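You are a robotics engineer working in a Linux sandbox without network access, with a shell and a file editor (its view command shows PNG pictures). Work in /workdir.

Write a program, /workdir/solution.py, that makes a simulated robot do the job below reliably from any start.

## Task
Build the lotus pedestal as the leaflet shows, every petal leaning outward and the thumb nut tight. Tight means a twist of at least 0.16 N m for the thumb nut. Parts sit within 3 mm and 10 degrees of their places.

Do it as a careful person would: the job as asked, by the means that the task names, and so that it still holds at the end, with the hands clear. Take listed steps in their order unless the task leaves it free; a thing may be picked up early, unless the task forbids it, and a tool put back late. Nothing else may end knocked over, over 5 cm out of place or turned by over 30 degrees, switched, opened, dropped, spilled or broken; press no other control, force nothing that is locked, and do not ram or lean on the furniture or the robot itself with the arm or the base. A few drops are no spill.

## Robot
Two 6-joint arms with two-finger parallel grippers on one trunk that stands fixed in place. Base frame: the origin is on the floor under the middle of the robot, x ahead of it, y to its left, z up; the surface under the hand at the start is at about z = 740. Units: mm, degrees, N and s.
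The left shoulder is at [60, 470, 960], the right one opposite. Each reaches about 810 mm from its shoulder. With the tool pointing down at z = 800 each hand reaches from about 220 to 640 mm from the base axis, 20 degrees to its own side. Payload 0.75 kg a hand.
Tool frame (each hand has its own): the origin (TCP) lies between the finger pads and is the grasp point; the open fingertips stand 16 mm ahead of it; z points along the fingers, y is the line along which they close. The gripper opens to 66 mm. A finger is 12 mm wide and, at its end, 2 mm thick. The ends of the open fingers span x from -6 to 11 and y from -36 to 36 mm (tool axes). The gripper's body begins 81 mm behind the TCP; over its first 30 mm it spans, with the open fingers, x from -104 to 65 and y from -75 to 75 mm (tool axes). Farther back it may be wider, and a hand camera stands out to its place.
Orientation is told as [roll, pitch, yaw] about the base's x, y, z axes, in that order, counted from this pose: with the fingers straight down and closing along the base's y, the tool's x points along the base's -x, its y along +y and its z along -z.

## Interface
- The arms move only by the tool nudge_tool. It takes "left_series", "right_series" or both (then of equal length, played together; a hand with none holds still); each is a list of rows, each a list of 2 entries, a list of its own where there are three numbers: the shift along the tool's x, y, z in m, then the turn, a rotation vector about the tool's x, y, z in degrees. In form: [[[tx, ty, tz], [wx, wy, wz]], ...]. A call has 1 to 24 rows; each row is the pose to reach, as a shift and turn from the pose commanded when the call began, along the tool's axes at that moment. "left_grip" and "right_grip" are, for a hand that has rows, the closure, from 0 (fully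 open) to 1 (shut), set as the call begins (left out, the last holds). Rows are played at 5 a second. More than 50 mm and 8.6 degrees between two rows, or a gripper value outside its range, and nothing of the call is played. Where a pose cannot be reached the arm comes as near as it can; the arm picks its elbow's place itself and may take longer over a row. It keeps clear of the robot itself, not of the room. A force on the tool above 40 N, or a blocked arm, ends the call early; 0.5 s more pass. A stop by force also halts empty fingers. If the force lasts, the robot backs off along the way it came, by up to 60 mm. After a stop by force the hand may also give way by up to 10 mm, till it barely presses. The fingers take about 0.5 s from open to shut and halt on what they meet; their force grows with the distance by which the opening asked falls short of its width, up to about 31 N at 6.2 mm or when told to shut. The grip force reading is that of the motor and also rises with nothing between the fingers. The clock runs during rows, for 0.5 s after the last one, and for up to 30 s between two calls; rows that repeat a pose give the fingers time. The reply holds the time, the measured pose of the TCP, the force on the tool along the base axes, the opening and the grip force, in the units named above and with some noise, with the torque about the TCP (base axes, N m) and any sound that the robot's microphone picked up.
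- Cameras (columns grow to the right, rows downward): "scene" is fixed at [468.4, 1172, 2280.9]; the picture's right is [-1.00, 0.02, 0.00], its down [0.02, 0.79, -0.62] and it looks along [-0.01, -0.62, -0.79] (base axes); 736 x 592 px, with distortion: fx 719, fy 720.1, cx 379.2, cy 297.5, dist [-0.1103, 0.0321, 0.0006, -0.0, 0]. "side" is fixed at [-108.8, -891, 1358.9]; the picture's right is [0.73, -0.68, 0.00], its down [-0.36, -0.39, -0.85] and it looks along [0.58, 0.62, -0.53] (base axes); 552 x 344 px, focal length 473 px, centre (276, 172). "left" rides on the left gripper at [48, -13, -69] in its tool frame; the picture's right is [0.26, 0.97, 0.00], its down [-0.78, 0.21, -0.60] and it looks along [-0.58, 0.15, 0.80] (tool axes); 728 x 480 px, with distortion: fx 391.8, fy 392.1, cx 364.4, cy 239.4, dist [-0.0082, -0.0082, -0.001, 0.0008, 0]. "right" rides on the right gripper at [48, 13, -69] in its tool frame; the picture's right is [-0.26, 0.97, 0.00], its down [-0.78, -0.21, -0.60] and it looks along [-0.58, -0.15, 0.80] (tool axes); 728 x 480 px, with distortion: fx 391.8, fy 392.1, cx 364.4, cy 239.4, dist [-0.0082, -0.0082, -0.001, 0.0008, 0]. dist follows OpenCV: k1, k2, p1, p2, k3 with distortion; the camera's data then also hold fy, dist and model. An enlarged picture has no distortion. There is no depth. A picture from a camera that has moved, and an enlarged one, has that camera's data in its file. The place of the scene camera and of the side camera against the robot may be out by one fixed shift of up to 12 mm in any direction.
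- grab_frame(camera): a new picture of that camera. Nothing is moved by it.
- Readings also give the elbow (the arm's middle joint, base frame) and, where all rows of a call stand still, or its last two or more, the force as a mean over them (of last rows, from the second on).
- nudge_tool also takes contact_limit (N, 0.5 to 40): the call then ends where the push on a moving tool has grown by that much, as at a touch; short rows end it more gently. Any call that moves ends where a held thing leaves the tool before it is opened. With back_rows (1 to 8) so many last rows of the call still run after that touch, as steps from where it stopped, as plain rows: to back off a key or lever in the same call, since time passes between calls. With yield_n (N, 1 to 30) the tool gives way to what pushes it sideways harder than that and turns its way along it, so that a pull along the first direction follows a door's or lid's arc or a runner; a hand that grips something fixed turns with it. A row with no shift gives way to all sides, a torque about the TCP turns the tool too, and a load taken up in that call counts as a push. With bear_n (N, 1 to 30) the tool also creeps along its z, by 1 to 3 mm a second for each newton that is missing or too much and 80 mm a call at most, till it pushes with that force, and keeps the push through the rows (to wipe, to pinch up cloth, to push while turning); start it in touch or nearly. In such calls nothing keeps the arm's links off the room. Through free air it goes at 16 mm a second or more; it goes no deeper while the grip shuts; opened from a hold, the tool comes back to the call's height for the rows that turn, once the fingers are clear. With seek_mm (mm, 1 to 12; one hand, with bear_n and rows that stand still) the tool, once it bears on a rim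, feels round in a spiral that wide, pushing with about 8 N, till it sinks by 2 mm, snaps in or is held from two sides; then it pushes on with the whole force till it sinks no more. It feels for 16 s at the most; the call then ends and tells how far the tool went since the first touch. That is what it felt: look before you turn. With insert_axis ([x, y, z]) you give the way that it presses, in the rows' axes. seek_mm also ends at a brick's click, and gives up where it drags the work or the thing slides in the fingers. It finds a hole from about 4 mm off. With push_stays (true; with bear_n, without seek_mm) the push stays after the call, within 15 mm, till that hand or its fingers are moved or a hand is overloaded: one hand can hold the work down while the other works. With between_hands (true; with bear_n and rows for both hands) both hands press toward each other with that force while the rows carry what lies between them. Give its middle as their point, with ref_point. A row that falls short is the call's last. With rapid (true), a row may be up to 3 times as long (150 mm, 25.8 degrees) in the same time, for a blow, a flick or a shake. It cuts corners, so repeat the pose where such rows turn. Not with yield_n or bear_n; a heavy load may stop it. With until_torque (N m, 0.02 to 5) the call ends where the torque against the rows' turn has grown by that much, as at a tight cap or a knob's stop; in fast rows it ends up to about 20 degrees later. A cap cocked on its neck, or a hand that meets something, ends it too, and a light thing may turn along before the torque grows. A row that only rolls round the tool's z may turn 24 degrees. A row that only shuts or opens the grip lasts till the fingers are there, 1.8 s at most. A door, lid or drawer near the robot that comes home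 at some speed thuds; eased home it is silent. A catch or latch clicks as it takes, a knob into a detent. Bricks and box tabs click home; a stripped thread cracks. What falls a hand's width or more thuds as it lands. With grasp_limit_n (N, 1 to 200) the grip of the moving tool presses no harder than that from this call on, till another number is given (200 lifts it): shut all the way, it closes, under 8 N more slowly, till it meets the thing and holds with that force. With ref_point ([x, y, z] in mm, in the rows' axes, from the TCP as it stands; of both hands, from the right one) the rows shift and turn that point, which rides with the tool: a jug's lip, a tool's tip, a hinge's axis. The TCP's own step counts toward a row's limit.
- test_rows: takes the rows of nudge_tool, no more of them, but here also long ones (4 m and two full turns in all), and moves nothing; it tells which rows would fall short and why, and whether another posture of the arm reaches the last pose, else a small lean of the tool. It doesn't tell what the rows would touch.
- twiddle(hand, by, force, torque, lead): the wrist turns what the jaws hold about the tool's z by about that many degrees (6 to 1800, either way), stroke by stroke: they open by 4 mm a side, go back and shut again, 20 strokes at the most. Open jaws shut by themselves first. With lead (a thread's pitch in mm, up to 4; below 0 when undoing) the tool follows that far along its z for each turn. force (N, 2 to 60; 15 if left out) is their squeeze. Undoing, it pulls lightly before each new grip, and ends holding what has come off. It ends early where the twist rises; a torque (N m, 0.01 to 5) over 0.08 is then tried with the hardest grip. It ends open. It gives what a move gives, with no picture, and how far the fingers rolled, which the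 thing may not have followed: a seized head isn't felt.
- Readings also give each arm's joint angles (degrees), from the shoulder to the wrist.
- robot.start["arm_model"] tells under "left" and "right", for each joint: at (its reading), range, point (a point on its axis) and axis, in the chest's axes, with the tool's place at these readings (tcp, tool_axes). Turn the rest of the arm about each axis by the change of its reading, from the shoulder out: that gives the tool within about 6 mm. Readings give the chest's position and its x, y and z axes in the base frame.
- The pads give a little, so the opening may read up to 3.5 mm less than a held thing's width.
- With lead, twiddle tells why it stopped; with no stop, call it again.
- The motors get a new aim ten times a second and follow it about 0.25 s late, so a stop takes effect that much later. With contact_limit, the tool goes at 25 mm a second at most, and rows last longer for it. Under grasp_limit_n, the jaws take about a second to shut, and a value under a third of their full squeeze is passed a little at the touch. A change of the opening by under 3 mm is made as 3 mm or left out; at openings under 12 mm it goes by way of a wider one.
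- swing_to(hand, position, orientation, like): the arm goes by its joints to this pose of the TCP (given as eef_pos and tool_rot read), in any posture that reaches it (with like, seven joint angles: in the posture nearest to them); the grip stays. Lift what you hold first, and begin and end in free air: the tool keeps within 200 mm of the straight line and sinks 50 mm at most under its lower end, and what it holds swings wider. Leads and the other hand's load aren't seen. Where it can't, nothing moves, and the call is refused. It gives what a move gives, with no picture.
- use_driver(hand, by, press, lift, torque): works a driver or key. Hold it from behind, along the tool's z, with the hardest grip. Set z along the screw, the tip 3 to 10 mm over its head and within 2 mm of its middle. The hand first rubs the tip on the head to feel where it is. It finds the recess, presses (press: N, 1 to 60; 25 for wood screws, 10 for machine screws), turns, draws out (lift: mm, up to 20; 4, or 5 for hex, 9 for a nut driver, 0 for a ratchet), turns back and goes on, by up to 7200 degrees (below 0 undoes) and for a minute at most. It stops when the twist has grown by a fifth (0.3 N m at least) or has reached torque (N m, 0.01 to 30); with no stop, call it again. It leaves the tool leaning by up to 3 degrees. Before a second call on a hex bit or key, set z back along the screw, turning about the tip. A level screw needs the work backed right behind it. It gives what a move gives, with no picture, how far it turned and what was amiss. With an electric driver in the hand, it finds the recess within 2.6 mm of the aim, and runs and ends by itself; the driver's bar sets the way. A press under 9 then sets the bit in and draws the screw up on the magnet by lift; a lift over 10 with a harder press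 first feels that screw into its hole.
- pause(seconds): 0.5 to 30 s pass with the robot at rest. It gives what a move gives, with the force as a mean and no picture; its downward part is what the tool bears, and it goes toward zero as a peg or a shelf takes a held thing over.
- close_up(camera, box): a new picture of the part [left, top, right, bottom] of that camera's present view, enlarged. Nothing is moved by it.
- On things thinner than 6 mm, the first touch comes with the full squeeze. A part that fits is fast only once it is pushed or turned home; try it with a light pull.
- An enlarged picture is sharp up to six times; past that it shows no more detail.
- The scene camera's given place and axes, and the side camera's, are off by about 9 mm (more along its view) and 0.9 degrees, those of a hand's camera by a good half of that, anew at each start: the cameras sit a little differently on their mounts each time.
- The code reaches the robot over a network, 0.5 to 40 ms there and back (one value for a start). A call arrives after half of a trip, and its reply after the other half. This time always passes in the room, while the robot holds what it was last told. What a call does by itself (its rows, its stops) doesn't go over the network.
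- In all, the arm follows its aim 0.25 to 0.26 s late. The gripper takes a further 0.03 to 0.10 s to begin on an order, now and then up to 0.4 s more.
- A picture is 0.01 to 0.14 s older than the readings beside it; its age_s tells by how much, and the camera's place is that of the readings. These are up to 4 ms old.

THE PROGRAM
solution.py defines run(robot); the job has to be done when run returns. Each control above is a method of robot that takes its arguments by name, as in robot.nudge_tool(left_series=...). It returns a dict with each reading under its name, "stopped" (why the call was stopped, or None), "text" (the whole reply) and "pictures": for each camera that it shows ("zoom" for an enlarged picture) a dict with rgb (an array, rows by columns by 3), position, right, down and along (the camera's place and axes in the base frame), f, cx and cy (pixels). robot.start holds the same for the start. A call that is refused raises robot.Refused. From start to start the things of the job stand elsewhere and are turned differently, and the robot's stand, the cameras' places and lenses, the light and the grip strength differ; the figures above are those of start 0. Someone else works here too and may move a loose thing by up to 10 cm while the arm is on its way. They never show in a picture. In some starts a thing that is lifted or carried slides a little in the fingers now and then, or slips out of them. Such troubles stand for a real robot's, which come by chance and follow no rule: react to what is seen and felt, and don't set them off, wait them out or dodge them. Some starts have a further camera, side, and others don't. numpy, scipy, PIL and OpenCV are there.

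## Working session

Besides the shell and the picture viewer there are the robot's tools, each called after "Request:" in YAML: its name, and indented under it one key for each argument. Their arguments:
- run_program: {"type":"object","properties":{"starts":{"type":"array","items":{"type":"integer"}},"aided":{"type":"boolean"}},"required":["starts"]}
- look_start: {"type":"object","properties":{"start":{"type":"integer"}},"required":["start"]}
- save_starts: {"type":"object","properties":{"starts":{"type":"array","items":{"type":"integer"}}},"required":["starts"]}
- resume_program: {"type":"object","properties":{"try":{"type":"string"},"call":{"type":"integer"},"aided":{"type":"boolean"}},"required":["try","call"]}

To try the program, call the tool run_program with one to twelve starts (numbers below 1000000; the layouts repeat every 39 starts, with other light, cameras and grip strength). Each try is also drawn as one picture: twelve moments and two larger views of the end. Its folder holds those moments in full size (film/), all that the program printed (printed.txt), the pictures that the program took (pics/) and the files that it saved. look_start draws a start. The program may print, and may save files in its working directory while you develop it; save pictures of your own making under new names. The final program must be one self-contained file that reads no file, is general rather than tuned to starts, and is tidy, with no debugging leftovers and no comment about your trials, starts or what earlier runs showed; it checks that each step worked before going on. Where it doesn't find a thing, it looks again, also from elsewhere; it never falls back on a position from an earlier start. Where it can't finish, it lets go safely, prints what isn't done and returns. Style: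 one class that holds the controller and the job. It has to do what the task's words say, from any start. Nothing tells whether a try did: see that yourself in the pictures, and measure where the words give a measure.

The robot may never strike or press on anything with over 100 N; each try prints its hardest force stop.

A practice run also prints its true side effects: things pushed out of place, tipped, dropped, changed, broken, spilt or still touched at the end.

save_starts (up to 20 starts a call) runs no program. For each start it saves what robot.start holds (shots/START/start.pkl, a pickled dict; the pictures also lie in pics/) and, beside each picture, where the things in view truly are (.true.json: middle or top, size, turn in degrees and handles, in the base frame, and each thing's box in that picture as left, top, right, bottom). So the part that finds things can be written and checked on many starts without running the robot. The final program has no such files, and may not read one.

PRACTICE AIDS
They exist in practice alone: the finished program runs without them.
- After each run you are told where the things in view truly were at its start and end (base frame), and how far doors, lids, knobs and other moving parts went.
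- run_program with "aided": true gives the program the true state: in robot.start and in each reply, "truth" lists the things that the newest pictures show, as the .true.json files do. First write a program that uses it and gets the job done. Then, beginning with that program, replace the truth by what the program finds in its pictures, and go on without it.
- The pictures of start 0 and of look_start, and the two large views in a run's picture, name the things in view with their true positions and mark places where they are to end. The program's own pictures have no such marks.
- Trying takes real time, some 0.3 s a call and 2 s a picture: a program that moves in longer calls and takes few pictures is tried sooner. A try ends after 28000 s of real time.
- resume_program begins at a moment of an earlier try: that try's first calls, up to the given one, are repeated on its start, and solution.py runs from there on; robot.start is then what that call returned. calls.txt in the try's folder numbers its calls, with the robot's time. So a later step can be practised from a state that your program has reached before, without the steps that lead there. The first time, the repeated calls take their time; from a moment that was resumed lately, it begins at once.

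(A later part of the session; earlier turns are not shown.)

```bash
cd /workdir && cat src/k_petal.py
```

```text
    # ------------------------------------------------------------ petals

    def petal_seats(self, kind):
        """The seats on the base of the slots that are still free."""
        seats = [self.built(kind.ring)[0].seat @ slot for slot in kind.ring.slots]
        return [seat for seat in seats if all(norm((seat - petal.seat)[:3, 3]) > 12 for petal in self.built(kind))]

    def slotting(self, arm, kind, hold, most=2.6):
        """The best free slot for a petal so held, or None if that costs more than most."""
        options = []
        for seat in self.petal_seats(kind):
            aside = wrap(bearing((self.base.pose @ seat)[:2, 0]) - self.azimuth_of(arm, self.base.pose[:3, 3]))
            options.append(Record(cost=(aside / 45) ** 2 + aside * arm.side / -60, seat=seat,
                                  pose=shift(Z * 34) @ self.base.pose @ seat @ inverse(hold)))
        obstacles = self.obstacles()
        return next((option for option in self.ranked(arm, options) if option.cost < most
                     and self.reach(arm, shift(-Z * 34) @ option.pose, 2.5) is not None
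                     and self.room_for(arm, [shift(-Z * 34) @ option.pose], 20, obstacles) > 0), None)

    def face_slot_to(self, arm, kind):
        """Turns the base, if need be, until a free slot faces the arm."""
        for _ in range(3):
            if self.slotting(arm, kind, face_hold(kind, 0, 0)) and self.slotting(arm, kind, face_hold(kind, 0, 180)):
                return
            toward = self.azimuth_of(arm, self.base_place())
            asides = np.array([wrap(bearing((self.base.pose @ seat)[:2, 0]) - toward)
                               for seat in self.petal_seats(kind)])
            yaws = np.arange(-150, 151, 5)
            worth = [np.clip(1.6 - (wrap(asides + yaw) / 40) ** 2, 0, 1.2).sum() - abs(yaw) / 400 for yaw in yaws]
            self.arrange_base(yaws[np.argmax(worth)])
        need(False, "no slot can be brought within reach")

    def receiving(self, arm, kind, hold, width, least):
        """The final grasps by which the other hand can take a part that the arm holds so, and keep that gap."""
        holding, releasing = (self.hand_bodies(arm.side, inverse(hold), min(opening, 66))
                              for opening in (width, width + 12))
        clear = []
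        for grasp in final_grasps(kind):
            grasp.opening = min(grasp.width + 2 * grasp.spare, 66)
            coming = [body for back in (0, 30) for body in
                      self.hand_bodies(-arm.side, inverse(grasp.hold) @ shift(-Z * back), grasp.opening)]
            shut = self.hand_bodies(-arm.side, inverse(grasp.hold), grasp.width)
            gap = self.clearance(coming, holding, 12, table=False)
            gap = self.clearance(shut, releasing, gap, table=False)
            if gap > least:
                grasp.cost += (1 - gap / 12) ** 2 + max(3.5 - gap, 0) / 2
                clear.append(grasp)
        return clear

    def plan_passing(self, arm, thing, grasps):
        """The best of these grasps of a thing, with the ease of handing it over counted in; or None."""
        by_style = {}
        for grasp in self.clear_grasps(arm, thing, grasps, 600):
            if by_style.setdefault(grasp.style, grasp) is grasp and not grasp.final:
                takings = self.receiving(arm, thing.kind, grasp.hold, grasp.width, 3.5)
                grasp.cost += min((taking.cost for taking in takings), default=2.5)
            if len(by_style) == 12:
                break
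        return min(by_style.values(), key=lambda grasp: grasp.cost, default=None)

    def plan_petal_grasp(self, arm, thing):
        """By its faces if the petal stands free; else by its rims or from the side, in a tight spot with a lean."""
        kind, from_back = thing.kind, (thing.pose @ thing.kind.blade)[2, 0] > 0.3
        grasps = [grasp for grasp in islice(self.clear_grasps(arm, thing, face_grasps(kind)), 4) if grasp.room > 1.5]
        if not grasps:
            grasps = [self.plan_passing(arm, thing, rim_grasps(kind, from_back, 0)
                                        + face_grasps(kind, (36, -36, 55, -55, 80, -80)))]
        if grasps[0] is None or grasps[0].risk > 2:
            grasps += [self.plan_passing(arm, thing, rim_grasps(kind, from_back, lean)) for lean in (6, -6)]
        return min(filter(None, grasps), key=lambda grasp: grasp.cost, default=None)

    def meetings(self, arm):
        """Yields poses at which the arm may hold its load out, each with the grasp by which the other hand takes it."""
        load, taker, obstacles = arm.load, self.other(arm), self.obstacles()
        grasps = sorted(self.receiving(arm, load.kind, load.hold, load.width, 1.2), key=lambda grasp: grasp.cost)
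        if is_one_of(load.kind, PETALS):
            grasps = [grasp for grasp in grasps if self.slotting(taker, load.kind, grasp.hold, 4.5)] or grasps[:2]
        front = carry(self.table, [-self.table_size[0], 0, 0])[0]
        places = [[front + x, self.base.pose[1, 3] + y * arm.side, z]
                  for x in (80, 140) for y, z in ((130, 990), (40, 1040), (170, 930))]
        options, offered = [], []
        for place, grasp, (aside, rise, roll) in product(places, grasps[:6], np.ndindex(5, 4, 8)):
            pointing = heading(self.azimuth_of(taker, place) + 130 + 25 * aside, -5 - 20 * rise)
            pose = frame(place, pointing, Z) @ turn(Z * 45 * roll)
            giving = self.reach(arm, pose @ grasp.hold @ inverse(load.hold))
            if giving is not None:
                cost = self.strain(arm, giving) + (place[2] - 930) / 400 + np.abs(giving - self.joints(arm)).max() / 400
                options.append(Record(cost=cost + grasp.cost, place=place, pose=pose, grasp=grasp, giving=giving))
        for option in self.ranked(taker, options)[:150]:
            poses = [option.pose @ shift(-Z * back) for back in (0, 30, 62)]
            offer = tool_of(arm.side, option.giving)
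            forearm = self.arm_bodies(arm, option.giving)[3:4]
            if (option.place not in offered
                    and self.room_for(arm, [offer, offer @ shift(-Z * 55)], 66, obstacles, 20) >= 20
                    and self.room_for(taker, poses, option.grasp.opening, obstacles + forearm, 20) >= 20):
                offered.append(option.place)
                yield offer, option.grasp

    def hand_over(self, arm):
        """Passes a part to the other hand, which takes it in a final grasp; each try at another place."""
        load, taker, kind = arm.load, self.other(arm), arm.load.kind
        meetings = list(islice(self.meetings(arm), load.tries))
        if not meetings:
            return self.lay_down(arm)
        offer, grasp = meetings[-1]
        need(self.bring(arm, offer), "no way to the other hand")
        need(arm.load, f"the {kind.name} slipped")
        need(self.travel(taker, self.tool(arm) @ load.hold @ inverse(grasp.hold) @ shift(-Z * 62), width=grasp.opening),
             "no way to the other hand")
        view = self.look(arm, corners_of(kind, self.tool(arm) @ load.hold))
        need(self.measure_load(arm, [view], [2, 2, 2, 4, 4, 4]) > 0.5, f"the {kind.name} isn't seen in the jaws")
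        pose = self.tool(arm) @ load.hold @ inverse(grasp.hold)
        need(self.glide(taker, pose @ shift(-Z * 45)) and self.settle(taker, pose @ shift(-Z * 45), tolerance=3) < 4
             and self.glide(taker, pose, 14), "the hands don't meet")
        self.settle(taker, pose, tolerance=1.0, tries=2)
        if not grasp.least < self.grip(taker, 0) < grasp.width + 3:
            self.let_go(taker, grasp.opening)
            need(False, f"the other hand missed the {kind.name}")
        taker.load = Record(kind=kind, hold=grasp.hold, width=taker.width, final=True, tries=0)
        self.let_go(arm, load.width + 12)
        need(taker.load, f"the {kind.name} slipped")
        self.grip(arm, 66)
        self.measure_load(taker, [self.look(arm, corners_of(kind, self.tool(taker) @ grasp.hold))], [3, 3, 3, 7, 7, 7])

    def insert(self, arm):
        """Sets the petal that the arm holds by its faces into a slot, while the other hand watches."""
        load, watcher, kind = arm.load, self.other(arm), arm.load.kind
        self.locate_base(watcher, self.watch(watcher))
        if not self.slotting(arm, kind, load.hold, 4.5):
            self.face_slot_to(arm, kind)
        way = self.slotting(arm, kind, load.hold, 4.5)
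        if way is None:
            return self.lay_down(arm)
        need(self.bring(arm, way.pose), "no way to the slot")
        need(arm.load, f"the {kind.name} slipped")
        self.glide(arm, shift(-Z * 13) @ way.pose)
        hover = self.tool(arm) @ load.hold
        points = np.vstack([carry(self.base.pose @ way.seat, rectangle(6.5, 11, 0.5)),
                            carry(hover, np.vstack([rectangle(7, 14, -TENON), rectangle(9, 19, 2)]))])
        shown = np.vstack([corners_of(kind, hover), corners_of(kind.ring, self.built(kind.ring)[0].pose)])
        views = need(self.side_views(watcher, points, shown), "can't get a look at the slot")
        seat = self.sight_slot(views, arm, way.seat)
        seated = self.base.pose @ seat @ inverse(load.hold)
        need(self.line(arm, shift(Z * 25) @ seated, shift(-Z * 3) @ seated), "the slot is out of reach")
        offset = self.peck(arm, shift(Z * TENON) @ seated, -Z * TENON, 3.8, 6)
        short = TENON if offset is None else self.lower(arm, shift(offset) @ seated, 5, (1.5, 2.5))
        need(arm.load, f"the {kind.name} slipped")
        if short > 4.5 or not self.seen_in_slot(watcher, arm, seat):
            self.glide(arm, shift(Z * 30) @ seated, 10, free=False)
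            need(False, f"the {kind.name} missed its slot")
        self.let_go(arm, load.width + 16)
        self.confirm_petal(watcher, kind, seat)

    def seen_in_slot(self, watcher, arm, seat):
        """Whether the watching hand sees the held petal down in its slot, rather than slid or swivelled in the jaws."""
        kind, pose = arm.load.kind, self.base.pose @ seat
        ring = self.built(kind.ring)[0]
        view = self.look(watcher, np.vstack([corners_of(kind, pose), corners_of(ring.kind, ring.pose)]))
        self.true_view(view, self.built(BASE, kind.ring, *PETALS), [(kind.shape, pose)])
        sunk = max(fit_across([view], kind, guess, [1.5, 1.5, 1.5, 3, 3, 3], self.shapes(), 3).support
                   for guess in (pose, self.tool(arm) @ arm.load.hold))
        raised = fit_across([view], kind, shift(Z * TENON) @ pose, [2, 2, 1.5, 6, 6, 6], self.shapes())
        if raised.support > max(sunk + 0.15, 0.62) and raised.pose[2, 3] - pose[2, 3] > 6:
            arm.load.hold = inverse(self.tool(arm)) @ raised.pose
            return False
        return sunk > 0.45

    def peck(self, arm, entry, tip, depth, dips=11):
        """Dips the held part's tip at a mouth and round about it; the offset at which it sank that deep, or None.

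        With the tool at entry, the tip is in the mouth. Each dip makes up for how far the earlier ones strayed.
        """
        tip, lead = carry(arm.load.hold, tip), np.zeros(3)
        goals = [(entry @ arm.load.hold)[:3, :2] @ step
                 for step in ((0, 0), (1.5, 0), (-1.5, 0), (0, 2), (0, -2), (3, 0), (-3, 0))]
        for count in range(dips):
            offset = goals[0] + lead
            above = shift(offset + Z * 3.5) @ entry
            self.glide(arm, above, 8, free=False)
            self.settle(arm, above, tip, 1.5 if count else 0.9, 2)
            self.glide(arm, shift(-Z * (depth + 6.2)) @ above, 4, free=False)
            need(arm.load, "a part slipped from the jaws")
            landed = carry(self.tool(arm), tip) - carry(entry, tip)
            if -landed[2] > depth:
                return offset
            stray = (landed - goals[0]) * [1, 1, 0]
            lead = np.clip(lead - 0.6 * stray, -4, 4)
            if norm(stray) < 1.2:
                goals.append(goals.pop(0))
        return None

    def sight_slot(self, views, arm, seat):
        """Measures the ring's turn on the post, and the held petal against it; the slot's seat as it is seen."""
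        load = arm.load
        ring, held = self.built(load.kind.ring)[0], [(load.kind.shape, self.tool(arm) @ load.hold)]
        seen = [self.true_view(view, self.built(), held) for view in views]
        need(max(seen) > 0.5, "the base isn't where it was")
        found = fit_across(views, ring.kind, ring.pose, [0.4, 0.4, 0.4, 0.3, 0.3, 2.5], self.shapes([ring]) + held, 3)
        play = turn(Z * wrap(bearing(found.pose[:2, 0]) - bearing(ring.pose[:2, 0])))
        for thing in self.built(ring.kind, load.kind):
            thing.seat = play @ thing.seat
        self.put_base(self.base.pose)
        for view in views:
            self.true_view(view, self.built(BASE, ring.kind, load.kind), held)
        present = self.petal_in(views, load.kind, play @ seat, held)
        if present.support > 0.6 and present.share > 0.25:
            self.count_in(present, play @ seat)
            self.draw_back(arm, [Z * 30])
            need(False, "the slot is taken")
        need(self.measure_load(arm, views, [3, 3, 3, 5, 5, 5]) > 0.5, f"the {load.kind.name} isn't seen in the jaws")
        return play @ seat

    def petal_in(self, views, kind, seat, others=()):
        """How a petal down in this slot fits the views, whatever its colour there."""
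        plain, pose = Record(shape=kind.shape, tint=None), self.base.pose @ seat
        found = fit_across(views, plain, pose @ turn(Y * 3), [1, 1, 2, 2, 4, 2], [*self.shapes(), *others], 3)
        found.kind, found.rise = kind, found.pose[2, 3] - pose[2, 3]
        return found

    def count_in(self, found, seat):
        self.add(found, seat @ turn(Y * turn_of(inverse(self.base.pose @ seat) @ found.pose)[1]))
        self.put_base(self.base.pose)

    def confirm_petal(self, watcher, kind, seat):
        """Takes a petal for built in, if the watching hand or a new count finds it down in its slot."""
        pose, before = self.base.pose @ seat, len(self.built(kind))
        view = self.look(watcher, corners_of(kind, pose), 35)
        self.true_view(view, self.built(), [(kind.shape, pose)])
        found = self.petal_in([view], kind, seat)
        if found.support > 0.55 and found.rise < 2.5:
            return self.count_in(found, seat)
        self.count_petals()
        need(len(self.built(kind)) > before, f"the {kind.name} isn't down in its slot")

    def count_petals(self):
        """Looks at the rings from two sides, and puts right which slots hold a petal."""
        views = []
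        for arm in self.arms.values():
            views.append(self.locate_base(arm, self.watch(arm)))
            self.true_view(views[-1], self.built())
        for kind in [kind for kind in PETALS if self.built(kind.ring)]:
            for petal in self.built(kind):
                self.forget(petal)
                fits = [self.petal_in([view], kind, petal.seat @ turn(Y * -3)) for view in views]
                if max(found.share for found in fits) < 0.4 or max(found.support for found in fits) > 0.4:
                    self.things.append(petal)
            for seat in self.petal_seats(kind):
                found = self.petal_in(views, kind, seat)
                if found.support > 0.62 and found.share > 0.3 and found.rise < 3.5:
                    self.count_in(found, seat)
```

```bash
cd /workdir && cat src/i_handle.py
```

```text
    # ------------------------------------------------------------ picking up and laying down

    def inspect(self, arm, thing):
        """Looks at a loose thing and its neighbours from near by; the thing as it is now."""
        middle, views = middle_of(thing), []
        toward = self.azimuth_of(arm, middle)
        wishes = [((75 - rise) / 30 + abs(aside) / 100 + distance / 150, toward + aside, rise, distance)
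                  for rise in (75, 62, 50, 40) for aside in (0, 40, -40, 90, -90, 180) for distance in (190, 240, 300)]
        points = carry(thing.pose, thing.kind.solid.dots[::6])
        views.append(need(self.look_at(arm, points, wishes, [thing]), f"can't get a look at the {thing.kind.name}"))
        if self.track_racks(views) and thing.failures % 2 == 0:
            self.look_over()
            need(False, "a rack has been moved")
        self.review(views, middle, 70)
        if thing.failures or not (is_one_of(thing, self.things) and lies_level(thing)):
            first = unit(views[0].pose[:3, 3] - middle)
            wishes = [(abs(angle_between(first, heading(toward + aside, rise)) - 40) / 10 + distance / 150,
                       toward + aside, rise, distance) for rise in (85, 70, 55, 40) for aside in range(-180, 180, 30)
                      for distance in (190, 250)]
            views += filter(None, [self.look_at(arm, points, wishes, [thing])])
            thing = self.identify_afresh(thing, views)
        near = [other for other in self.all_of(thing.kind)
                if other.seat is None and norm(middle_of(other) - middle) < 40]
        self.mirages += [] if near else [(thing.kind, middle)]
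        return min(need(near, f"the {thing.kind.name} isn't where it was"), key=lambda t: norm(middle_of(t) - middle))

    def identify_afresh(self, thing, views):
        """Weighs what is known of a thing against a new search for it in the views."""
        near = [other for other in self.all_of(thing.kind)
                if other.seat is None and norm(middle_of(other) - middle_of(thing)) < 30]
        if near:
            thing = min(near, key=lambda other: norm(middle_of(other) - middle_of(thing)))
            self.forget(thing)
        found = [identify(order, project(order[0], middle_of(thing)), [thing.kind], self.shapes(), self.possible)
                 for order in (views, views[::-1])[:len(views)]]
        kept = fit_across(views, thing.kind, thing.pose, [4, 4, 4, 7, 7, 7], self.shapes())
        best = max(filter(None, [kept, *found]), key=lambda match: match.support + 0.02 * lies_level(match))
        if best.support > 0.55 and (self.missing([thing.kind]) or best.support > 0.75 and self.possible(best)):
            thing.pose = best.pose
            self.things.append(thing)
        self.discover(views)
        return thing

    def clear_grasps(self, arm, thing, grasps, most=400):
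        """Those grasps of a thing for which there is reach and room, about the cheapest first."""
        others, body = self.obstacles(arm, [thing]), [(thing.kind.solid, thing.pose)]
        others = [other for other in others if gap_between(other, body[0], 420) < 420 or other[0] is WALL_SOLID]
        for grasp in grasps:
            grasp.pose, grasp.opening = thing.pose @ inverse(grasp.hold), min(grasp.width + 2 * grasp.spare, 66)
        for grasp in self.ranked(arm, grasps)[:most]:
            poses = [grasp.pose @ shift(-Z * back) for back in (0, 12, 26)]
            grasp.room = self.room_for(arm, poses, grasp.opening, others)
            if grasp.room > 0.5 and self.room_for(arm, [grasp.pose @ shift(-Z * STAND_OFF)], 66, others + body) > 3:
                grasp.cost += (1 - grasp.room / 10) ** 2 * 1.5
                yield grasp

    def take(self, arm, thing, grasp):
        """Looks once more from close by, grips the thing and lifts it clear."""
        kind, name = thing.kind, thing.kind.name
        need(self.bring(arm, grasp.pose @ shift(-Z * STAND_OFF), width=66), f"no way to the {name}")
        view = self.look(arm, corners_of(kind, thing.pose), 12)
        found = fit_across([view], kind, thing.pose, slack_of(thing), self.shapes([thing]))
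        if found.share > 0.25 and found.support > 0.5:
            thing.pose = found.pose
        else:
            need(found.share < 0.25 or thing.failures % 2, f"the {name} isn't where it was")
        part = upright(thing.pose[:3, 3], bearing(thing.pose[:2, 0])) if stands(thing) else thing.pose
        pose = part @ inverse(grasp.hold)
        need(self.glide(arm, pose @ shift(-Z * 13), width=grasp.opening), f"can't reach the {name}")
        self.settle(arm, pose @ shift(-Z * 13), tolerance=1.3, tries=2)
        pose = shift(Z * self.touch_down(arm, pose)) @ pose
        self.settle(arm, pose, tolerance=1.2, tries=1)
        if not all(grasp.least < self.grip(arm, 0, force) < grasp.width + 3 for force in grasp.forces):
            self.let_go(arm, grasp.opening)
            need(False, f"the grip on the {name} failed")
        self.forget(thing)
        arm.load = Record(kind=kind, hold=grasp.hold, width=arm.width, final=grasp.final, tries=0)
        if stands(thing):
            self.unplug(arm, thing, grasp)
        self.draw_back(arm, [Z * 16, Z * 50], [Z * 16, Z * 25 - pose[:3, 2] * 40], [-pose[:3, 2] * 50])
        need(arm.load, f"the {name} slipped")
        if not (grasp.final and is_one_of(kind, PETALS)):
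            view = self.look(arm, corners_of(kind, self.tool(arm) @ arm.load.hold))
            self.measure_load(arm, [view], [3, 3, 3, 6, 6, 6])

    def unplug(self, arm, petal, grasp):
        """Rocks a gripped petal out of its slot. Unless the rack is seen to stay behind, the petal is put back."""
        rack = min(self.all_of(*RACKS), key=lambda rack: norm(middle_of(rack) - middle_of(petal)), default=None)
        if rack is None:
            return
        start, foot = self.tool(arm), shift(petal.pose[:3, 3])
        shape, level = joined([(rack.kind.shape, inverse(foot) @ rack.pose)]), [2.5, 2.5, 1, 0.5, 0.5, 2]

        def rack_near(view, poses, slack):
            others = self.shapes([rack]) + [(petal.kind.shape, self.tool(arm) @ grasp.hold)]
            fits = [fit(view, shape, pose, slack, others, rack.kind.tint, reaches)
                    for pose in poses for reaches in ((28, 16, 8, 4), (8, 4))]
            return max((found for found in fits if norm((found.pose - poses[0])[:3, 3]) < 5.5),
                       key=lambda found: found.support, default=Record(pose=poses[0], support=0.0))

        before = rack_near(self.look(arm), [foot], level)
        steps = [np.r_[Z * 0.75 * k, np.sin(np.array([0.8, 0.55, 1.05]) * k) * ROCKING] for k in range(1, 17)]
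        poses = [moved(foot, step) @ inverse(foot) @ start for step in steps] + [shift(Z * 28) @ start]
        route = [joints for joints in (self.reach(arm, pose) for pose in poses) if joints is not None]
        self.follow({arm.side: route or [self.joints(arm)]}, 14, False)
        view, axis = self.look(arm), unit(cross(Z, middle_of(rack) - foot[:3, 3]))
        rise = (self.tool(arm) @ inverse(start) @ foot - foot)[:3, 3]
        lifted = [moved(before.pose, np.r_[rise, axis * sag]) for sag in (2, 6, 10, 14)]
        resting, hanging = rack_near(view, [before.pose], level), rack_near(view, lifted, [1.5, 1.5, 1.5, 5, 5, 3])
        if arm.load and resting.support < max(hanging.support, 0.6 * before.support):
            self.glide(arm, start, 6, free=False)
            self.let_go(arm, grasp.opening)
            self.things.append(petal)
            need(False, f"the {petal.kind.name} jams in its rack")

    def draw_back(self, arm, *ways, width=None):
        """Moves the tool away by the first of the ways, each a list of shifts, that is in reach."""
        here = self.tool(arm)
        for way in ways:
            poses = [here] + [shift(step) @ here for step in way]
            lines = [self.line(arm, a, b) for a, b in zip(poses, poses[1:])]
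            if all(lines):
                return self.follow({arm.side: sum(lines, [])}, 18, False, width=width)
        return False

    def let_go(self, arm, opening, way=None):
        """Opens the jaws and draws the hand back, along the fingers unless told otherwise."""
        arm.load = None
        self.grip(arm, min(opening, 66))
        way = -self.tool(arm)[:3, 2] if way is None else way
        self.draw_back(arm, [way * 55], [way * 25, way * 35 + 30 * Z], [way * 25])

    def measure_load(self, arm, views, slack):
        """Learns from the views how the part sits in the jaws; tells how well they bear it out."""
        load = need(arm.load, "a part slipped from the jaws")
        expected, shapes = self.tool(arm) @ load.hold, self.shapes()
        found = fit_across(views, load.kind, expected, slack, shapes)
        if found.support < 0.68:
            pivot = self.tool(arm) @ shift(TIP)
            slips = [turn(axis * angle) for axis in (X, Y) for angle in (-28, -13, 13, 28)]
            slips += [shift(Z * 7), shift(Z * 14)]
            poses = [pivot @ slip @ inverse(pivot) @ expected for slip in slips]
            if is_one_of(load.kind, PETALS) and not load.final:
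                poses.append(expected @ load.kind.blade @ turn(Z * 180) @ inverse(load.kind.blade))

            def in_the_jaws(match):
                pads = carry(pivot, [[0, 0, -3], [0, 0, -10]])
                return match.length > 0.6 * found.length and distances(load.kind.solid, match.pose, pads).min() < 4

            guesses = [(load.kind, pose, [5, 5, 5, 9, 9, 9]) for pose in poses]
            slipped = best_match(views, guesses, 8, shapes, in_the_jaws, len(poses))
            found = slipped if slipped and slipped.support > max(found.support + 0.1, 0.6) else found
        if found.support > 0.5:
            load.hold = inverse(self.tool(arm)) @ found.pose
        return found.support

    def free_places(self, arm, radius):
        """Places on the table that are easy to reach, as (cost, point); open ones cost less."""
        places = np.array([[x, y * arm.side, TABLE + 6] for x in range(300, 660, 20) for y in range(150, 640, 20)])
        room = np.min([distances(*body, places) for body in self.obstacles()], axis=0) - radius
        edge = self.edge_room(places) - radius
        span = np.linalg.norm((places - shoulder_of(arm.side))[:, :2], axis=1)
        costs = np.clip(1 - room / 50, 0, 9) ** 2 * 3 + np.clip(1 - edge / 90, 0, 9) ** 2 * 5
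        costs += ((span - 440) / 130) ** 2 + 6 * ((room < 4) | (edge < 25))
        return [(costs[k], places[k]) for k in np.argsort(costs) if room[k] > -12 and edge[k] > 5]

    def lay_down(self, arm):
        """Puts what the hand holds on a free place, as near to its usual attitude as the hold allows."""
        load = arm.load
        kind, obstacles = load.kind, self.obstacles(arm)
        usual = usual_attitudes(kind)[0]
        tool = usual @ inverse(load.hold)
        steepness = angle_between(tool[:3, 2], -Z)
        axis = unit(cross(tool[:3, 2], -Z) + 1e-6 * X)
        leans = {max(steepness - most, 0) for most in (180, 50, 35, 15, 0)}
        for lean in sorted(leans, key=lambda lean: min(lean, 200 - lean)):
            attitude = rested(kind, turn(axis * lean) @ usual, TABLE + 1)
            attitude = shift(-carry(attitude, kind.solid.middle) * [1, 1, 0]) @ attitude
            options = [Record(cost=cost, part=upright(place * [1, 1, 0], yaw) @ attitude)
                       for cost, place in self.free_places(arm, kind.solid.radius)[:60:3] for yaw in range(0, 360, 20)]
            for option in options:
                option.pose = option.part @ inverse(load.hold)
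            for option in self.ranked(arm, options)[:60]:
                for height in (0, 2, 5):
                    pose = shift(Z * height) @ option.pose
                    if (self.room_for(arm, [pose], min(load.width + 16, 66), obstacles) > 3
                            and self.travel(arm, shift(Z * 35) @ pose)):
                        need(arm.load, f"the {kind.name} slipped")
                        self.glide(arm, pose, 12, free=False)
                        self.let_go(arm, load.width + 16)
                        return self.add(Record(kind=kind, pose=option.part))
        need(False, f"there is no place to lay the {kind.name} down")

    def edge_room(self, points):
        """How far points on the table lie from its front and side edges."""
        local = carry(inverse(self.table), points)
        return np.minimum(local[..., 0] + self.table_size[0], self.table_size[1] / 2 - np.abs(local[..., 1]))

    def strokes(self, arm, thing):
        """Straight strokes of the fingertips that would leave a thing easier to grip, the best first.

        They push it at its foot, or catch what stands up highest, such as a petal's shoulder.
        """
        corners = corners_of(thing.kind, thing.pose)
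        level = TABLE + (corners[:, 2].min() > TABLE + 13) * RACKS[0].height
        origin = np.r_[middle_of(thing)[:2], level + 8]
        lower = [other for other in self.all_of(*RACKS) if level > TABLE]
        loose = [other for other in self.all_of(*LOOSE) if other.seat is None]
        fixed, low = (room_map(self.obstacles(spare=lower + spare), origin) for spare in (loose, [thing]))
        high = room_map(self.obstacles(spare=self.all_of(*RACKS) + loose), origin, (70, 130, 190))
        found = []
        for height in (level + 1.5, corners[:, 2].max() - 4.2)[:1 + is_one_of(thing.kind, PETALS)]:
            touched = flat(corners[corners[:, 2] > height + 1.5])
            tips, worth = sweeps(touched, 5.5 * thing.failures), 0
            for friction, miss in ((0.3, 0.5j), (0.7, -0.5j)):
                astray = tips + miss * (tips[:, 1:2] - tips[:, :1])
                middles, spins, jams = pushed(thing, touched, fixed, astray, friction)
                near_edge = 90 - self.edge_room(np.dstack([middles.real, middles.imag, 0 * spins]))
                worth += (ease_of_grip(thing, middles, spins, low, high, shoulder_of(arm.side))
                          - np.maximum([4 * jams - 4, near_edge / 3, 15 - low(middles)], 0).sum(0)) / 2
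            worth -= worth[:, :1] + np.arange(tips.shape[1]) / 20
            worth[(np.minimum.accumulate(fixed(tips), axis=1) < 5) | (low(tips[:, :1]) < 8)] = -np.inf
            worth[np.abs(middles - middles[:, :1]) + 25 * np.abs(spins) < 14] = -np.inf
            for row, end in {pair for most in (8, 11, 18, 46) for pair in enumerate(worth[:, :most].argmax(1))}:
                slid, path = middles[row, end] - flat(origin), tips[row, :end + 1]
                found.append(Record(worth=worth[row, end], path=np.c_[path.real, path.imag, np.full(end + 1, height)],
                                    change=np.array([slid.real, slid.imag, 0, 0, 0, np.degrees(spins[row, end])])))
        found = [stroke for stroke in found if stroke.worth > 2 - thing.failures]
        return sorted(found, key=lambda stroke: -stroke.worth)

    def plan_push(self, arm, thing, strokes, margin=0.5):
        """The first of the strokes at a thing that the shut fingertips can make, with the tool's poses; or None."""
        obstacles = self.obstacles(arm)
        fixed = self.obstacles(arm, [thing] + [other for other in self.all_of(*LOOSE) if other.seat is None])
        toward = self.azimuth_of(arm, middle_of(thing))
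        styles = [Record(cost=(tilt / 40) ** 2 + abs(aside) / 60 + abs(roll) / 60,
                         hold=hub_hold((0, 0), toward + aside, tilt, flip + roll))
                  for tilt in (10, 22, 31, 37, 42, 45, 48) for flip in (0, 180) for roll in (0, 20, -20)
                  for aside in range(-60, 61, 15 if tilt < 40 else 12)]
        for style in styles:
            style.pose = shift(middle_of(thing) + 30 * heading(toward)) @ inverse(style.hold)
        styles = need(self.ranked(arm, styles), f"the {thing.kind.name} is out of reach")
        costs = np.array([style.cost for style in styles])
        dots = np.vstack([-Z * HAND] + [PALM_SOLIDS[arm.side].dots[::5] - Z * back for back in (0, 40)])
        palms = np.array([carry(inverse(style.hold), dots) for style in styles])
        near = [body for body in fixed if distances(*body, middle_of(thing)[None]) < 200]

        @lru_cache(maxsize=None)
        def palm_gaps(*spot):
            gaps = [distances(*body, (palms + spot).reshape(-1, 3)).reshape(len(styles), -1).min(1) for body in near]
            stretch = stretch_left(arm.side, palms[:, 0] + spot, HIGHEST[1] + arm.offsets[1])
            return np.min([*gaps, np.minimum(stretch + 6, 16)], axis=0)

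        for stroke in strokes:
            spots = np.linspace(stroke.path[0], stroke.path[-1], 2 + len(stroke.path) // 4)
            gaps = np.minimum(*(palm_gaps(*np.round(spot / [5, 5, 1]) * [5, 5, 1]) for spot in spots[[0, -1]]))
            for k in [k for k in np.argsort(costs - gaps / 5) if gaps[k] > 5][:10]:
                stroke.poses = [shift(spot) @ inverse(styles[k].hold) for spot in spots]
                *descent, stand_off = [stroke.poses[0] @ shift(-Z * back) for back in (3, 14, 40)]
                if (self.room_for(arm, descent, 0, obstacles) > margin
                        and self.room_for(arm, [stand_off], 0, obstacles) > 3
                        and self.room_for(arm, stroke.poses, 0, fixed) > 1):
                    return stroke
        return None

    def push(self, arm, thing, stroke):
        """Pushes a thing over the table with the shut fingertips; on a long stroke it is likely to be left behind."""
        first, last = stroke.poses[0], stroke.poses[-1]
        self.grip(arm, 0)
        need(self.bring(arm, first @ shift(-Z * 40)), f"no way to the {thing.kind.name}")
        self.glide(arm, first @ shift(-Z * 13))
        self.settle(arm, first @ shift(-Z * 13), tolerance=1.5, tries=2)
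        lowered = shift(Z * (self.touch_down(arm, first) or -1.5))
        route = [self.reach(arm, lowered @ pose) for pose in stroke.poses]
        self.follow({arm.side: [joints for joints in route if joints is not None]}, 8, False)
        back = unit(first[:3, 3] - last[:3, 3]) * 5
        self.draw_back(arm, [back, back - last[:3, 2] * 40], [-last[:3, 2] * 25])
        middle, likely = shift(middle_of(thing)), min(0.5 + 30 / norm(stroke.change[:3]), 1)
        thing.pose = moved(middle, stroke.change * likely) @ inverse(middle) @ thing.pose

    def slide_rack(self, arm, rack, length, flank=1):
        """Pushes a rack that far along its own x, by an edge's middle or a little toward a flank; False if it can't."""
        pose, sense = upright([*rack.pose[:2, 3], TABLE], bearing(rack.pose[:2, 0])), np.sign(length)
        fixed = self.fixtures + [(thing.kind.solid, thing.pose) for thing in self.built()]
        if self.clearance([(rack.kind.solid, pose @ shift(X * length))], fixed, table=False) < 3:
            return False
        way = pose[:3, 0] * sense
        starts = [carry(pose, [-sense * (rack.kind.size[0] / 2 + gap), aside * flank, height])
                  for aside in (4, 12, -4, 20, -12) for height in (10, 13) for gap in range(8, 34, 2)]
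        strokes = [Record(path=np.array([start, start + way * (abs(length) + 5)]),
                          change=np.r_[way * abs(length), 0, 0, 0])
                   for start in starts]
        stroke = self.plan_push(arm, rack, strokes, 3)
        if stroke:
            self.push(arm, rack, stroke)
            self.look_over(arm)
        return stroke is not None

    def widen_gap(self, arm, thing):
        """Draws a rack that hems a thing in a little toward the robot; False if there is none or it has to stay."""
        for rack in self.all_of(*RACKS):
            x, y, _ = carry(inverse(rack.pose), middle_of(thing))
            length = RACK_LEEWAY - norm((rack.pose - rack.home)[:2, 3])
            if x > rack.kind.size[0] / 2 - 15 and abs(y) < rack.kind.size[1] / 2 + 40 and length > 18:
                rack.drawn = True
                return self.slide_rack(arm, rack, -length, np.sign(y))
        return False

    def put_back(self, rack):
        """Pushes a rack that was drawn forward back to where it stood."""
        arm = self.arms[1 if rack.pose[1, 3] > 0 else -1]
        self.look_over(arm)
        length = min((inverse(rack.pose) @ rack.home)[0, 3], RACK_LEEWAY)
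        need(length < 15 or self.slide_rack(arm, rack, length), f"the {rack.kind.name} can't be put back")
```

```bash
cd /workdir && cat src/m_job.py; cat src/h_find.py
```

```text
    # ------------------------------------------------------------ the job

    def handiest(self, kind):
        """The loose part of a kind that is easiest to get, and the arm on its side."""
        def nearest_arm(thing):
            return self.arms[1 if middle_of(thing)[1] > -40 * kind.side else -1]

        def trouble(thing):
            middle = middle_of(thing)
            return (60 * thing.failures + norm((middle - shoulder_of(nearest_arm(thing).side))[:2]) - 4 * middle[2]
                    - 0.5 * abs(middle[1]) + 3 * max(carry(inverse(self.table), middle)[0] + 100, 0))

        thing = min((thing for thing in self.all_of(kind) if thing.seat is None), key=trouble)
        return thing, nearest_arm(thing)

    def fetch(self, arm, thing):
        """Picks up a loose part, or pushes it to where it can be picked up; each try at a part takes other chances."""
        try:
            if thing.failures % 7 == 6:
                self.look_over()
            thing = self.inspect(arm, thing)
            grasp = (self.plan_petal_grasp if is_one_of(thing.kind, PETALS) else self.plan_hub_grasp)(arm, thing)
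            awkward = grasp is None or grasp.risk > (1.5, 1, 1.5, 3)[thing.failures % 4]
            stroke = self.plan_push(arm, thing, self.strokes(arm, thing)) if awkward else None
            cramped = awkward or grasp.room < 2.5
            if cramped and (stroke is None or stroke.worth < 20 or thing.failures > 2) and self.widen_gap(arm, thing):
                return
            if stroke:
                self.push(arm, thing, stroke)
            else:
                self.take(arm, thing, need(grasp, f"the {thing.kind.name} can be neither gripped nor pushed free"))
        finally:
            thing.failures += 1

    def advance(self, kind):
        """Does the next thing that brings a part of this kind toward its seat."""
        arm = next((arm for arm in self.arms.values() if arm.load), None)
        if arm:
            arm.load.tries += 1
            if arm.load.tries > 3 or arm.load.kind is not kind:
                self.lay_down(arm)
            elif not arm.load.final:
                self.hand_over(arm)
            else:
                (self.insert if is_one_of(kind, PETALS) else self.set_on_stud if kind is NUT else self.put_on_post)(arm)
        elif len(self.all_of(kind)) == len(self.built(kind)):
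            if is_one_of(kind, PETALS):
                self.attempt(self.count_petals)
            if len(self.built(kind)) < kind.count:
                self.search_for(kind)
        else:
            thing, arm = self.handiest(kind)
            if is_one_of(kind, PETALS):
                self.face_slot_to(arm if stands(thing) else self.other(arm), kind)
            self.fetch(arm, thing)

    def persist(self, step, progress, goal=1):
        """Repeats a step until the progress reaches the goal, starting anew wherever it goes wrong."""
        trouble, tries = "it took too many tries", 0
        while progress() < goal:
            before, tries = progress(), tries + 1
            need(tries <= PATIENCE and self.clock < TIME_LIMIT, trouble)
            try:
                step()
                self.setbacks = 0
            except (RuntimeError, self.robot.Refused) as error:
                trouble, self.setbacks = str(error), self.setbacks + 1
                print(f"Setback at {self.clock:.0f} s: {trouble}.")
                self.take_in(self.robot.pause(seconds=0.5))
            tries *= progress() <= before

    def fit_all(self, kind):
        """Builds in all parts of a kind. The base goes to a handy place first, and petals are counted afterward."""
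        if kind is LARGE_PETAL or kind is POD:
            self.attempt(self.arrange_base)
        for _ in range(3):
            self.persist(lambda: self.advance(kind), lambda: len(self.built(kind)), kind.count)
            if is_one_of(kind, PETALS):
                self.attempt(self.count_petals)
            if len(self.built(kind)) == kind.count:
                return

    def attempt(self, step, *arguments):
        """Does a step that the job can go on without."""
        try:
            step(*arguments)
        except (RuntimeError, self.robot.Refused):
            pass

    def look_around(self):
        self.calibrate()
        views = self.survey(self.arms[-1]) + self.survey(self.arms[1])
        self.map_room(views)
        self.track_racks(views)
        self.discover(views)

    def finish_nut(self):
        self.fit_all(NUT)
        self.turn_nut()

    def tidy_up(self):
        """Lays down what the hands still hold, puts the racks back, and takes the hands away from the work."""
        for arm in self.arms.values():
            if arm.load:
                self.attempt(self.lay_down, arm)
            elif self.base:
                self.attempt(self.withdraw, arm)
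        for rack in self.all_of(*RACKS):
            if rack.drawn:
                self.attempt(self.put_back, rack)
        for arm in [*self.arms.values()] * 2:
            self.attempt(self.park, arm)

    def build(self):
        """Does the whole job, and tells what is left undone."""
        try:
            self.look_around()
            for kind in STEPS[:-1]:
                self.fit_all(kind)
            self.persist(self.finish_nut, lambda: self.twist, TIGHT)
        except (RuntimeError, self.robot.Refused) as error:
            print(f"Gave up: {error}.")
        self.tidy_up()
        undone = [f"{kind.count - len(self.built(kind))} x {kind.name} not fitted" for kind in STEPS
                  if len(self.built(kind)) < kind.count] + ["thumb nut not tight"] * (self.twist < TIGHT)
        print(f"Not done: {', '.join(undone)}." if undone else f"Built; the thumb nut took {self.twist:.2f} N m.")
    # ------------------------------------------------------------ finding things
    # A thing's seat is its pose on the base once it is built in, and None until then.

    def shapes(self, spare=()):
        return [(thing.kind.shape, thing.pose) for thing in self.things if not is_one_of(thing, spare)]

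    def all_of(self, *kinds):
        return [thing for thing in self.things if is_one_of(thing.kind, kinds)]

    def built(self, *kinds):
        return [thing for thing in (self.all_of(*kinds) if kinds else self.things) if thing.seat is not None]

    def missing(self, kinds):
        held = [arm.load.kind for arm in self.arms.values() if arm.load]
        return [kind for kind in kinds if len(self.all_of(kind)) + is_one_of(kind, held) < kind.count]

    def forget(self, thing):
        self.things = [other for other in self.things if other is not thing]

    def add(self, found, seat=None):
        if found:
            self.things.append(Record(kind=found.kind, pose=found.pose, seat=seat, failures=0,
                                      home=found.pose, drawn=False))
        return found and self.things[-1]

    def possible(self, found):
        """Whether a thing could lie so: on something, not inside another, and not where it twice proved a mirage."""
        body = found.kind.solid, found.pose
        known = [(thing.kind.solid, thing.pose) for thing in self.things] + self.fixtures[:1]
        return (-7 < min(self.clearance([body], []), *(gap_between(body, other, 9) for other in known)) < 8
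                and all(norm(middle_of(found) - middle_of(other)) > 12 for other in self.things)
                and sum(kind is found.kind and norm(middle_of(found) - place) < 8 for kind, place in self.mirages) < 2)

    def views_of(self, point, views, most=3):
        """Those views that show a point, the ones that have it nearest to their free middle first."""
        leaflets = [(LEAFLET.shape, thing.pose) for thing in self.all_of(LEAFLET)]
        clear = [view for view in views if inside(view, project(view, point), 15)
                 and not hidden(view, point[None], view.covers + leaflets)[0]]
        return sorted(clear, key=lambda view: norm(project(view, point) - view.size * [0.5, 0.3]))[:most]

    def unexplained(self, view):
        """How densely a view shows unknown things on the table about each place, at a quarter of its size."""
        pixels = np.dstack(np.meshgrid(np.arange(0, view.size[0], 4), np.arange(0, view.size[1], 4)))
        colours, points = view.smooth[::4, ::4], on_level(view, pixels, TABLE)
        local = carry(inverse(self.table), points)
        odd = (local[..., 0] > 4 - self.table_size[0]) & (np.abs(local[..., 1]) < self.table_size[1] / 2 - 12)
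        odd &= (local[..., 0] < -4) & (not_green(colours) > 0.5) | (local[..., 0] < 40) & (redness(colours) > 0.9)
        odd &= np.linalg.norm(points - view.pose[:3, 3], axis=2) < 2.2 * (view.pose[2, 3] - TABLE)
        racks = self.all_of(*RACKS)
        odd[odd] = ~hidden(view, points[odd], view.covers + self.shapes(racks))
        pale = odd & (colours[..., 0] < 1.6 * colours[..., 1])
        odd[pale] = ~hidden(view, points[pale], [(rack.kind.shape, rack.pose) for rack in racks])
        scale = view.f / norm(on_level(view, view.middle, TABLE) - view.pose[:3, 3]) / 4
        return cv2.GaussianBlur(odd.astype(np.float32), (0, 0), max(7 * scale, 0.5)), scale

    def explain(self, views, least):
        """Seeks missing parts wherever a view is at least that dense with the unknown."""
        for view in views:
            tried = []
            while len(tried) < 14 and self.missing(LOOSE):
                density, scale = self.unexplained(view)
                for place in tried:
                    cv2.circle(density, place, int(22 * scale), 0, -1)
                _, most, _, place = cv2.minMaxLoc(density)
                if most < least:
                    break
                tried.append(place)
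                pixel = np.array(place) * 4.0
                colours = cv2.getRectSubPix(view.smooth, (int(60 * scale) + 1,) * 2, tuple(pixel))
                likely = [kind for kind in self.missing(LOOSE) if kind.tint(colours).mean() > 0.12]
                seeing = self.views_of(on_level(view, pixel, TABLE + 8), views)
                if likely and (is_one_of(view, seeing[:2]) or least < 0.5):
                    more = [other for other in seeing if other is not view][:2]
                    self.add(identify([view, *more], pixel, likely, self.shapes(), self.possible))

    def cover_map(self, views):
        """Cells on the table, and for each: 1 if the views show it covered, -1 if bare, 0 if they don't show it.

        What is known to stand there, racks aside, counts as hiding a cell.
        """
        steps = [np.arange(4, size - 4, CELL) for size in self.table_size]
        cells = np.meshgrid(steps[0] - self.table_size[0], steps[1] - self.table_size[1] / 2, 8, indexing="ij")
        cells = carry(self.table, np.dstack(cells))
        screens, sums, counts = self.shapes(self.all_of(*RACKS)), 0.0, 0
        for view in views:
            pixels, eye = project(view, cells), view.pose[:3, 3]
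            seen = inside(view, pixels) & (np.linalg.norm(cells - eye, axis=2) < 2.2 * (eye[2] - TABLE))
            seen[seen] = ~hidden(view, on_level(view, pixels[seen], TABLE - 1), view.covers + screens)
            green = greenness(cv2.remap(view.smooth, pixels.astype(np.float32), None, cv2.INTER_LINEAR))
            sums, counts = sums + seen * (1 - 2 * green), counts + seen
        return cells, sums / np.maximum(counts, 1)

    def track_racks(self, views):
        """Finds each rack where it covers most of what isn't bare, and fits it there; tells whether one has moved."""
        cells, cover = self.cover_map(views)
        strayed = False
        for kind in RACKS:
            rack = next(iter(self.all_of(kind)), None)
            room = cover.copy()
            for thing in self.all_of(LEAFLET, *[other for other in RACKS if other is not kind]):
                room[distances(thing.kind.solid, thing.pose, cells.reshape(-1, 3)).reshape(room.shape) < 4] = -1
            last = upright([*rack.pose[:2, 3], TABLE], bearing(rack.pose[:2, 0])) if rack else self.table
            yaw, turns = bearing((inverse(self.table) @ last)[:2, 0]), sorted(range(-81, 82, 3), key=abs)
            way = np.linalg.norm((cells - last[:3, 3])[..., :2], axis=2) * bool(rack)
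            areas = np.array([cv2.filter2D(room + 1, -1, footprint(kind.size, yaw + by), borderType=cv2.BORDER_CONSTANT)
                              - np.prod(kind.size) - 15 * (way + abs(by)) for by in turns])
            best = np.unravel_index(areas.argmax(), areas.shape)
            stays = rack and areas[best] - areas[0].flat[way.argmin()] < 1500
            pose = last if stays else upright([*cells[best[1:]][:2], TABLE], bearing(last[:2, 0]) + turns[best[0]])
            seeing = sorted(views, key=lambda view: -edge_points(view, kind.shape, pose).share)[:3]
            found = fit_across(seeing, kind, pose, ON_A_LEVEL, self.shapes([rack]), 5 if stays else 12)
            fitted, covered = found.support > 0.6 and found.share > 0.25, areas[best] > 0.4 * np.prod(kind.size)
            gone = rack and not stays and (way[best[1:]] > 25 or abs(turns[best[0]]) > 9)
            if rack and (fitted or gone and covered):
                rack.pose = found.pose if fitted else pose
                rack.home = rack.pose if gone and not rack.drawn else rack.home
            elif covered and not rack:
                self.add(found if fitted else Record(kind=kind, pose=pose))
            strayed |= bool(gone)
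        return strayed

    def search_racks(self, views, standing):
        """Petals on a rack have nearly its colour, so they are sought by their edges alone."""
        for rack in self.all_of(*RACKS):
            for kind, slot in [(kind, slot) for kind in PETALS for slot in rack.kind.slots] if standing else ():
                pose = rack.pose @ slot @ turn(Y * 4)
                seeing = self.views_of(carry(pose, kind.solid.middle), views)
                taken = any(norm(thing.pose[:3, 3] - pose[:3, 3]) < 12 for thing in self.all_of(*PETALS))
                if seeing and self.missing([kind]) and not taken:
                    found = fit_across(seeing, kind, pose, [2, 2, 1.5, 3, 3, 3], self.shapes())
                    self.add(found.support > 0.62 and found.share > 0.35 and found)
            seeing = [] if standing else self.views_of(middle_of(rack), views)
            for first, view in enumerate(seeing):
                while self.missing(LOOSE) and self.add(identify(
                        seeing[first:] + seeing[:first], project(view, middle_of(rack)), self.missing(LOOSE),
                        self.shapes(), self.possible, TABLE + rack.kind.height, reach=100)):
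                    pass

    def discover(self, views):
        """Finds the things in the views that aren't known yet, the big ones first."""
        self.search_racks(views, standing=True)
        for least in (0.995, 0.55, 0.28):
            self.explain(views, least)
        self.search_racks(views, standing=False)

    def review(self, views, point, radius):
        """Checks the loose things around a point against fresh views, and finds those that have moved."""
        doubtful = []
        for thing in self.all_of(*LOOSE):
            seeing = self.views_of(middle_of(thing), views)
            if seeing and thing.seat is None and norm(middle_of(thing) - point) < radius + thing.kind.solid.radius:
                found = fit_across(seeing, thing.kind, thing.pose, slack_of(thing), self.shapes([thing]))
                if found.support > 0.72 and found.share > 0.3:
                    thing.pose = found.pose
                elif found.share > 0.45:
                    doubtful.append((thing, found))
                    self.forget(thing)
        known = list(self.things)
        self.discover(views)
        for thing, found in doubtful:
            new = [other for other in self.all_of(thing.kind) if not is_one_of(other, known)
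                   and norm(middle_of(other) - middle_of(thing)) < 25]
            if new:
                new[0].failures = thing.failures
            elif self.missing([thing.kind]) and found.support > 0.55:
                self.things.append(thing)

    def map_room(self, views):
        """Finds the table's top, the wall behind it and the leaflet."""
        (along, across), yaw = outline_of_table(views)
        self.table = upright(about_z(yaw) @ [along[1], across.mean(), TABLE], yaw)
        self.table_size = along[1] - along[0], across[1] - across[0]
        self.fixtures = [(WALL_SOLID, self.table), (PLATFORM_SOLID, np.eye(4))]
        guess = self.table @ shift(X * -200)
        guesses = [(LEAFLET, guess @ turn(Z * angle), ON_A_LEVEL) for angle in range(-9, 10, 3)]
        near = sorted(views, key=lambda view: -edge_points(view, LEAFLET.shape, guess).length)[:4]
        found = [best_match(near[k:] + near[:k], guesses, 70, self.shapes(), tried=2) for k in range(len(near))]
        self.add(max(found, key=lambda match: match.support if match else 0))

    def survey(self, arm, swerve=0.0):
        """Pictures that cover the arm's half of the table; swerve shifts them all a little."""
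        self.park(self.other(arm))
        views = []
        for x, y, rise, roll in ((580, 130, 88, -30), (580, 580, 88, -30), (380, 570, 88, 170), (480, 480, 88, 150),
                                 (630, 380, 70, -150), (330, 330, 88, 150), (280, 180, 88, 150)):
            target = np.array([x + swerve, (y - swerve) * arm.side, TABLE])
            poses = (self.looking_pose(arm, target, self.azimuth_of(arm, target), rise - less, 380 - abs(swerve),
                                       roll * arm.side, 150) for less in (0, 7, 14, 22, 30))
            if any(self.travel(arm, pose, width=None if arm.load else 66) for pose in poses):
                views.append(self.look(arm))
        return views

    def look_over(self, *arms):
        """Checks all that lies on the table, or on these arms' sides of it, from new places each time."""
        self.searches += 1
        swerve = 45 * np.sin(2.4 * self.searches)
        views = [view for arm in arms or self.arms.values() for view in self.survey(arm, swerve)]
        self.track_racks(views)
        self.review(views, self.base.pose[:3, 3], 1000)

    def search_for(self, kind):
        self.look_over()
        need(len(self.all_of(kind)) > len(self.built(kind)), f"no {kind.name} is to be seen")
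```

```bash
cd /workdir && mkdir -p old/c12 && cp -r src solution.py old/c12/ && tail -8 solution.py
```

```text
        self.tidy_up()
        undone = [f"{kind.count - len(self.built(kind))} x {kind.name} not fitted" for kind in STEPS
                  if len(self.built(kind)) < kind.count] + ["thumb nut not tight"] * (self.twist < TIGHT)
        print(f"Not done: {', '.join(undone)}." if undone else f"Built; the thumb nut took {self.twist:.2f} N m.")


def run(robot):
    LotusBuilder(robot).build()
```

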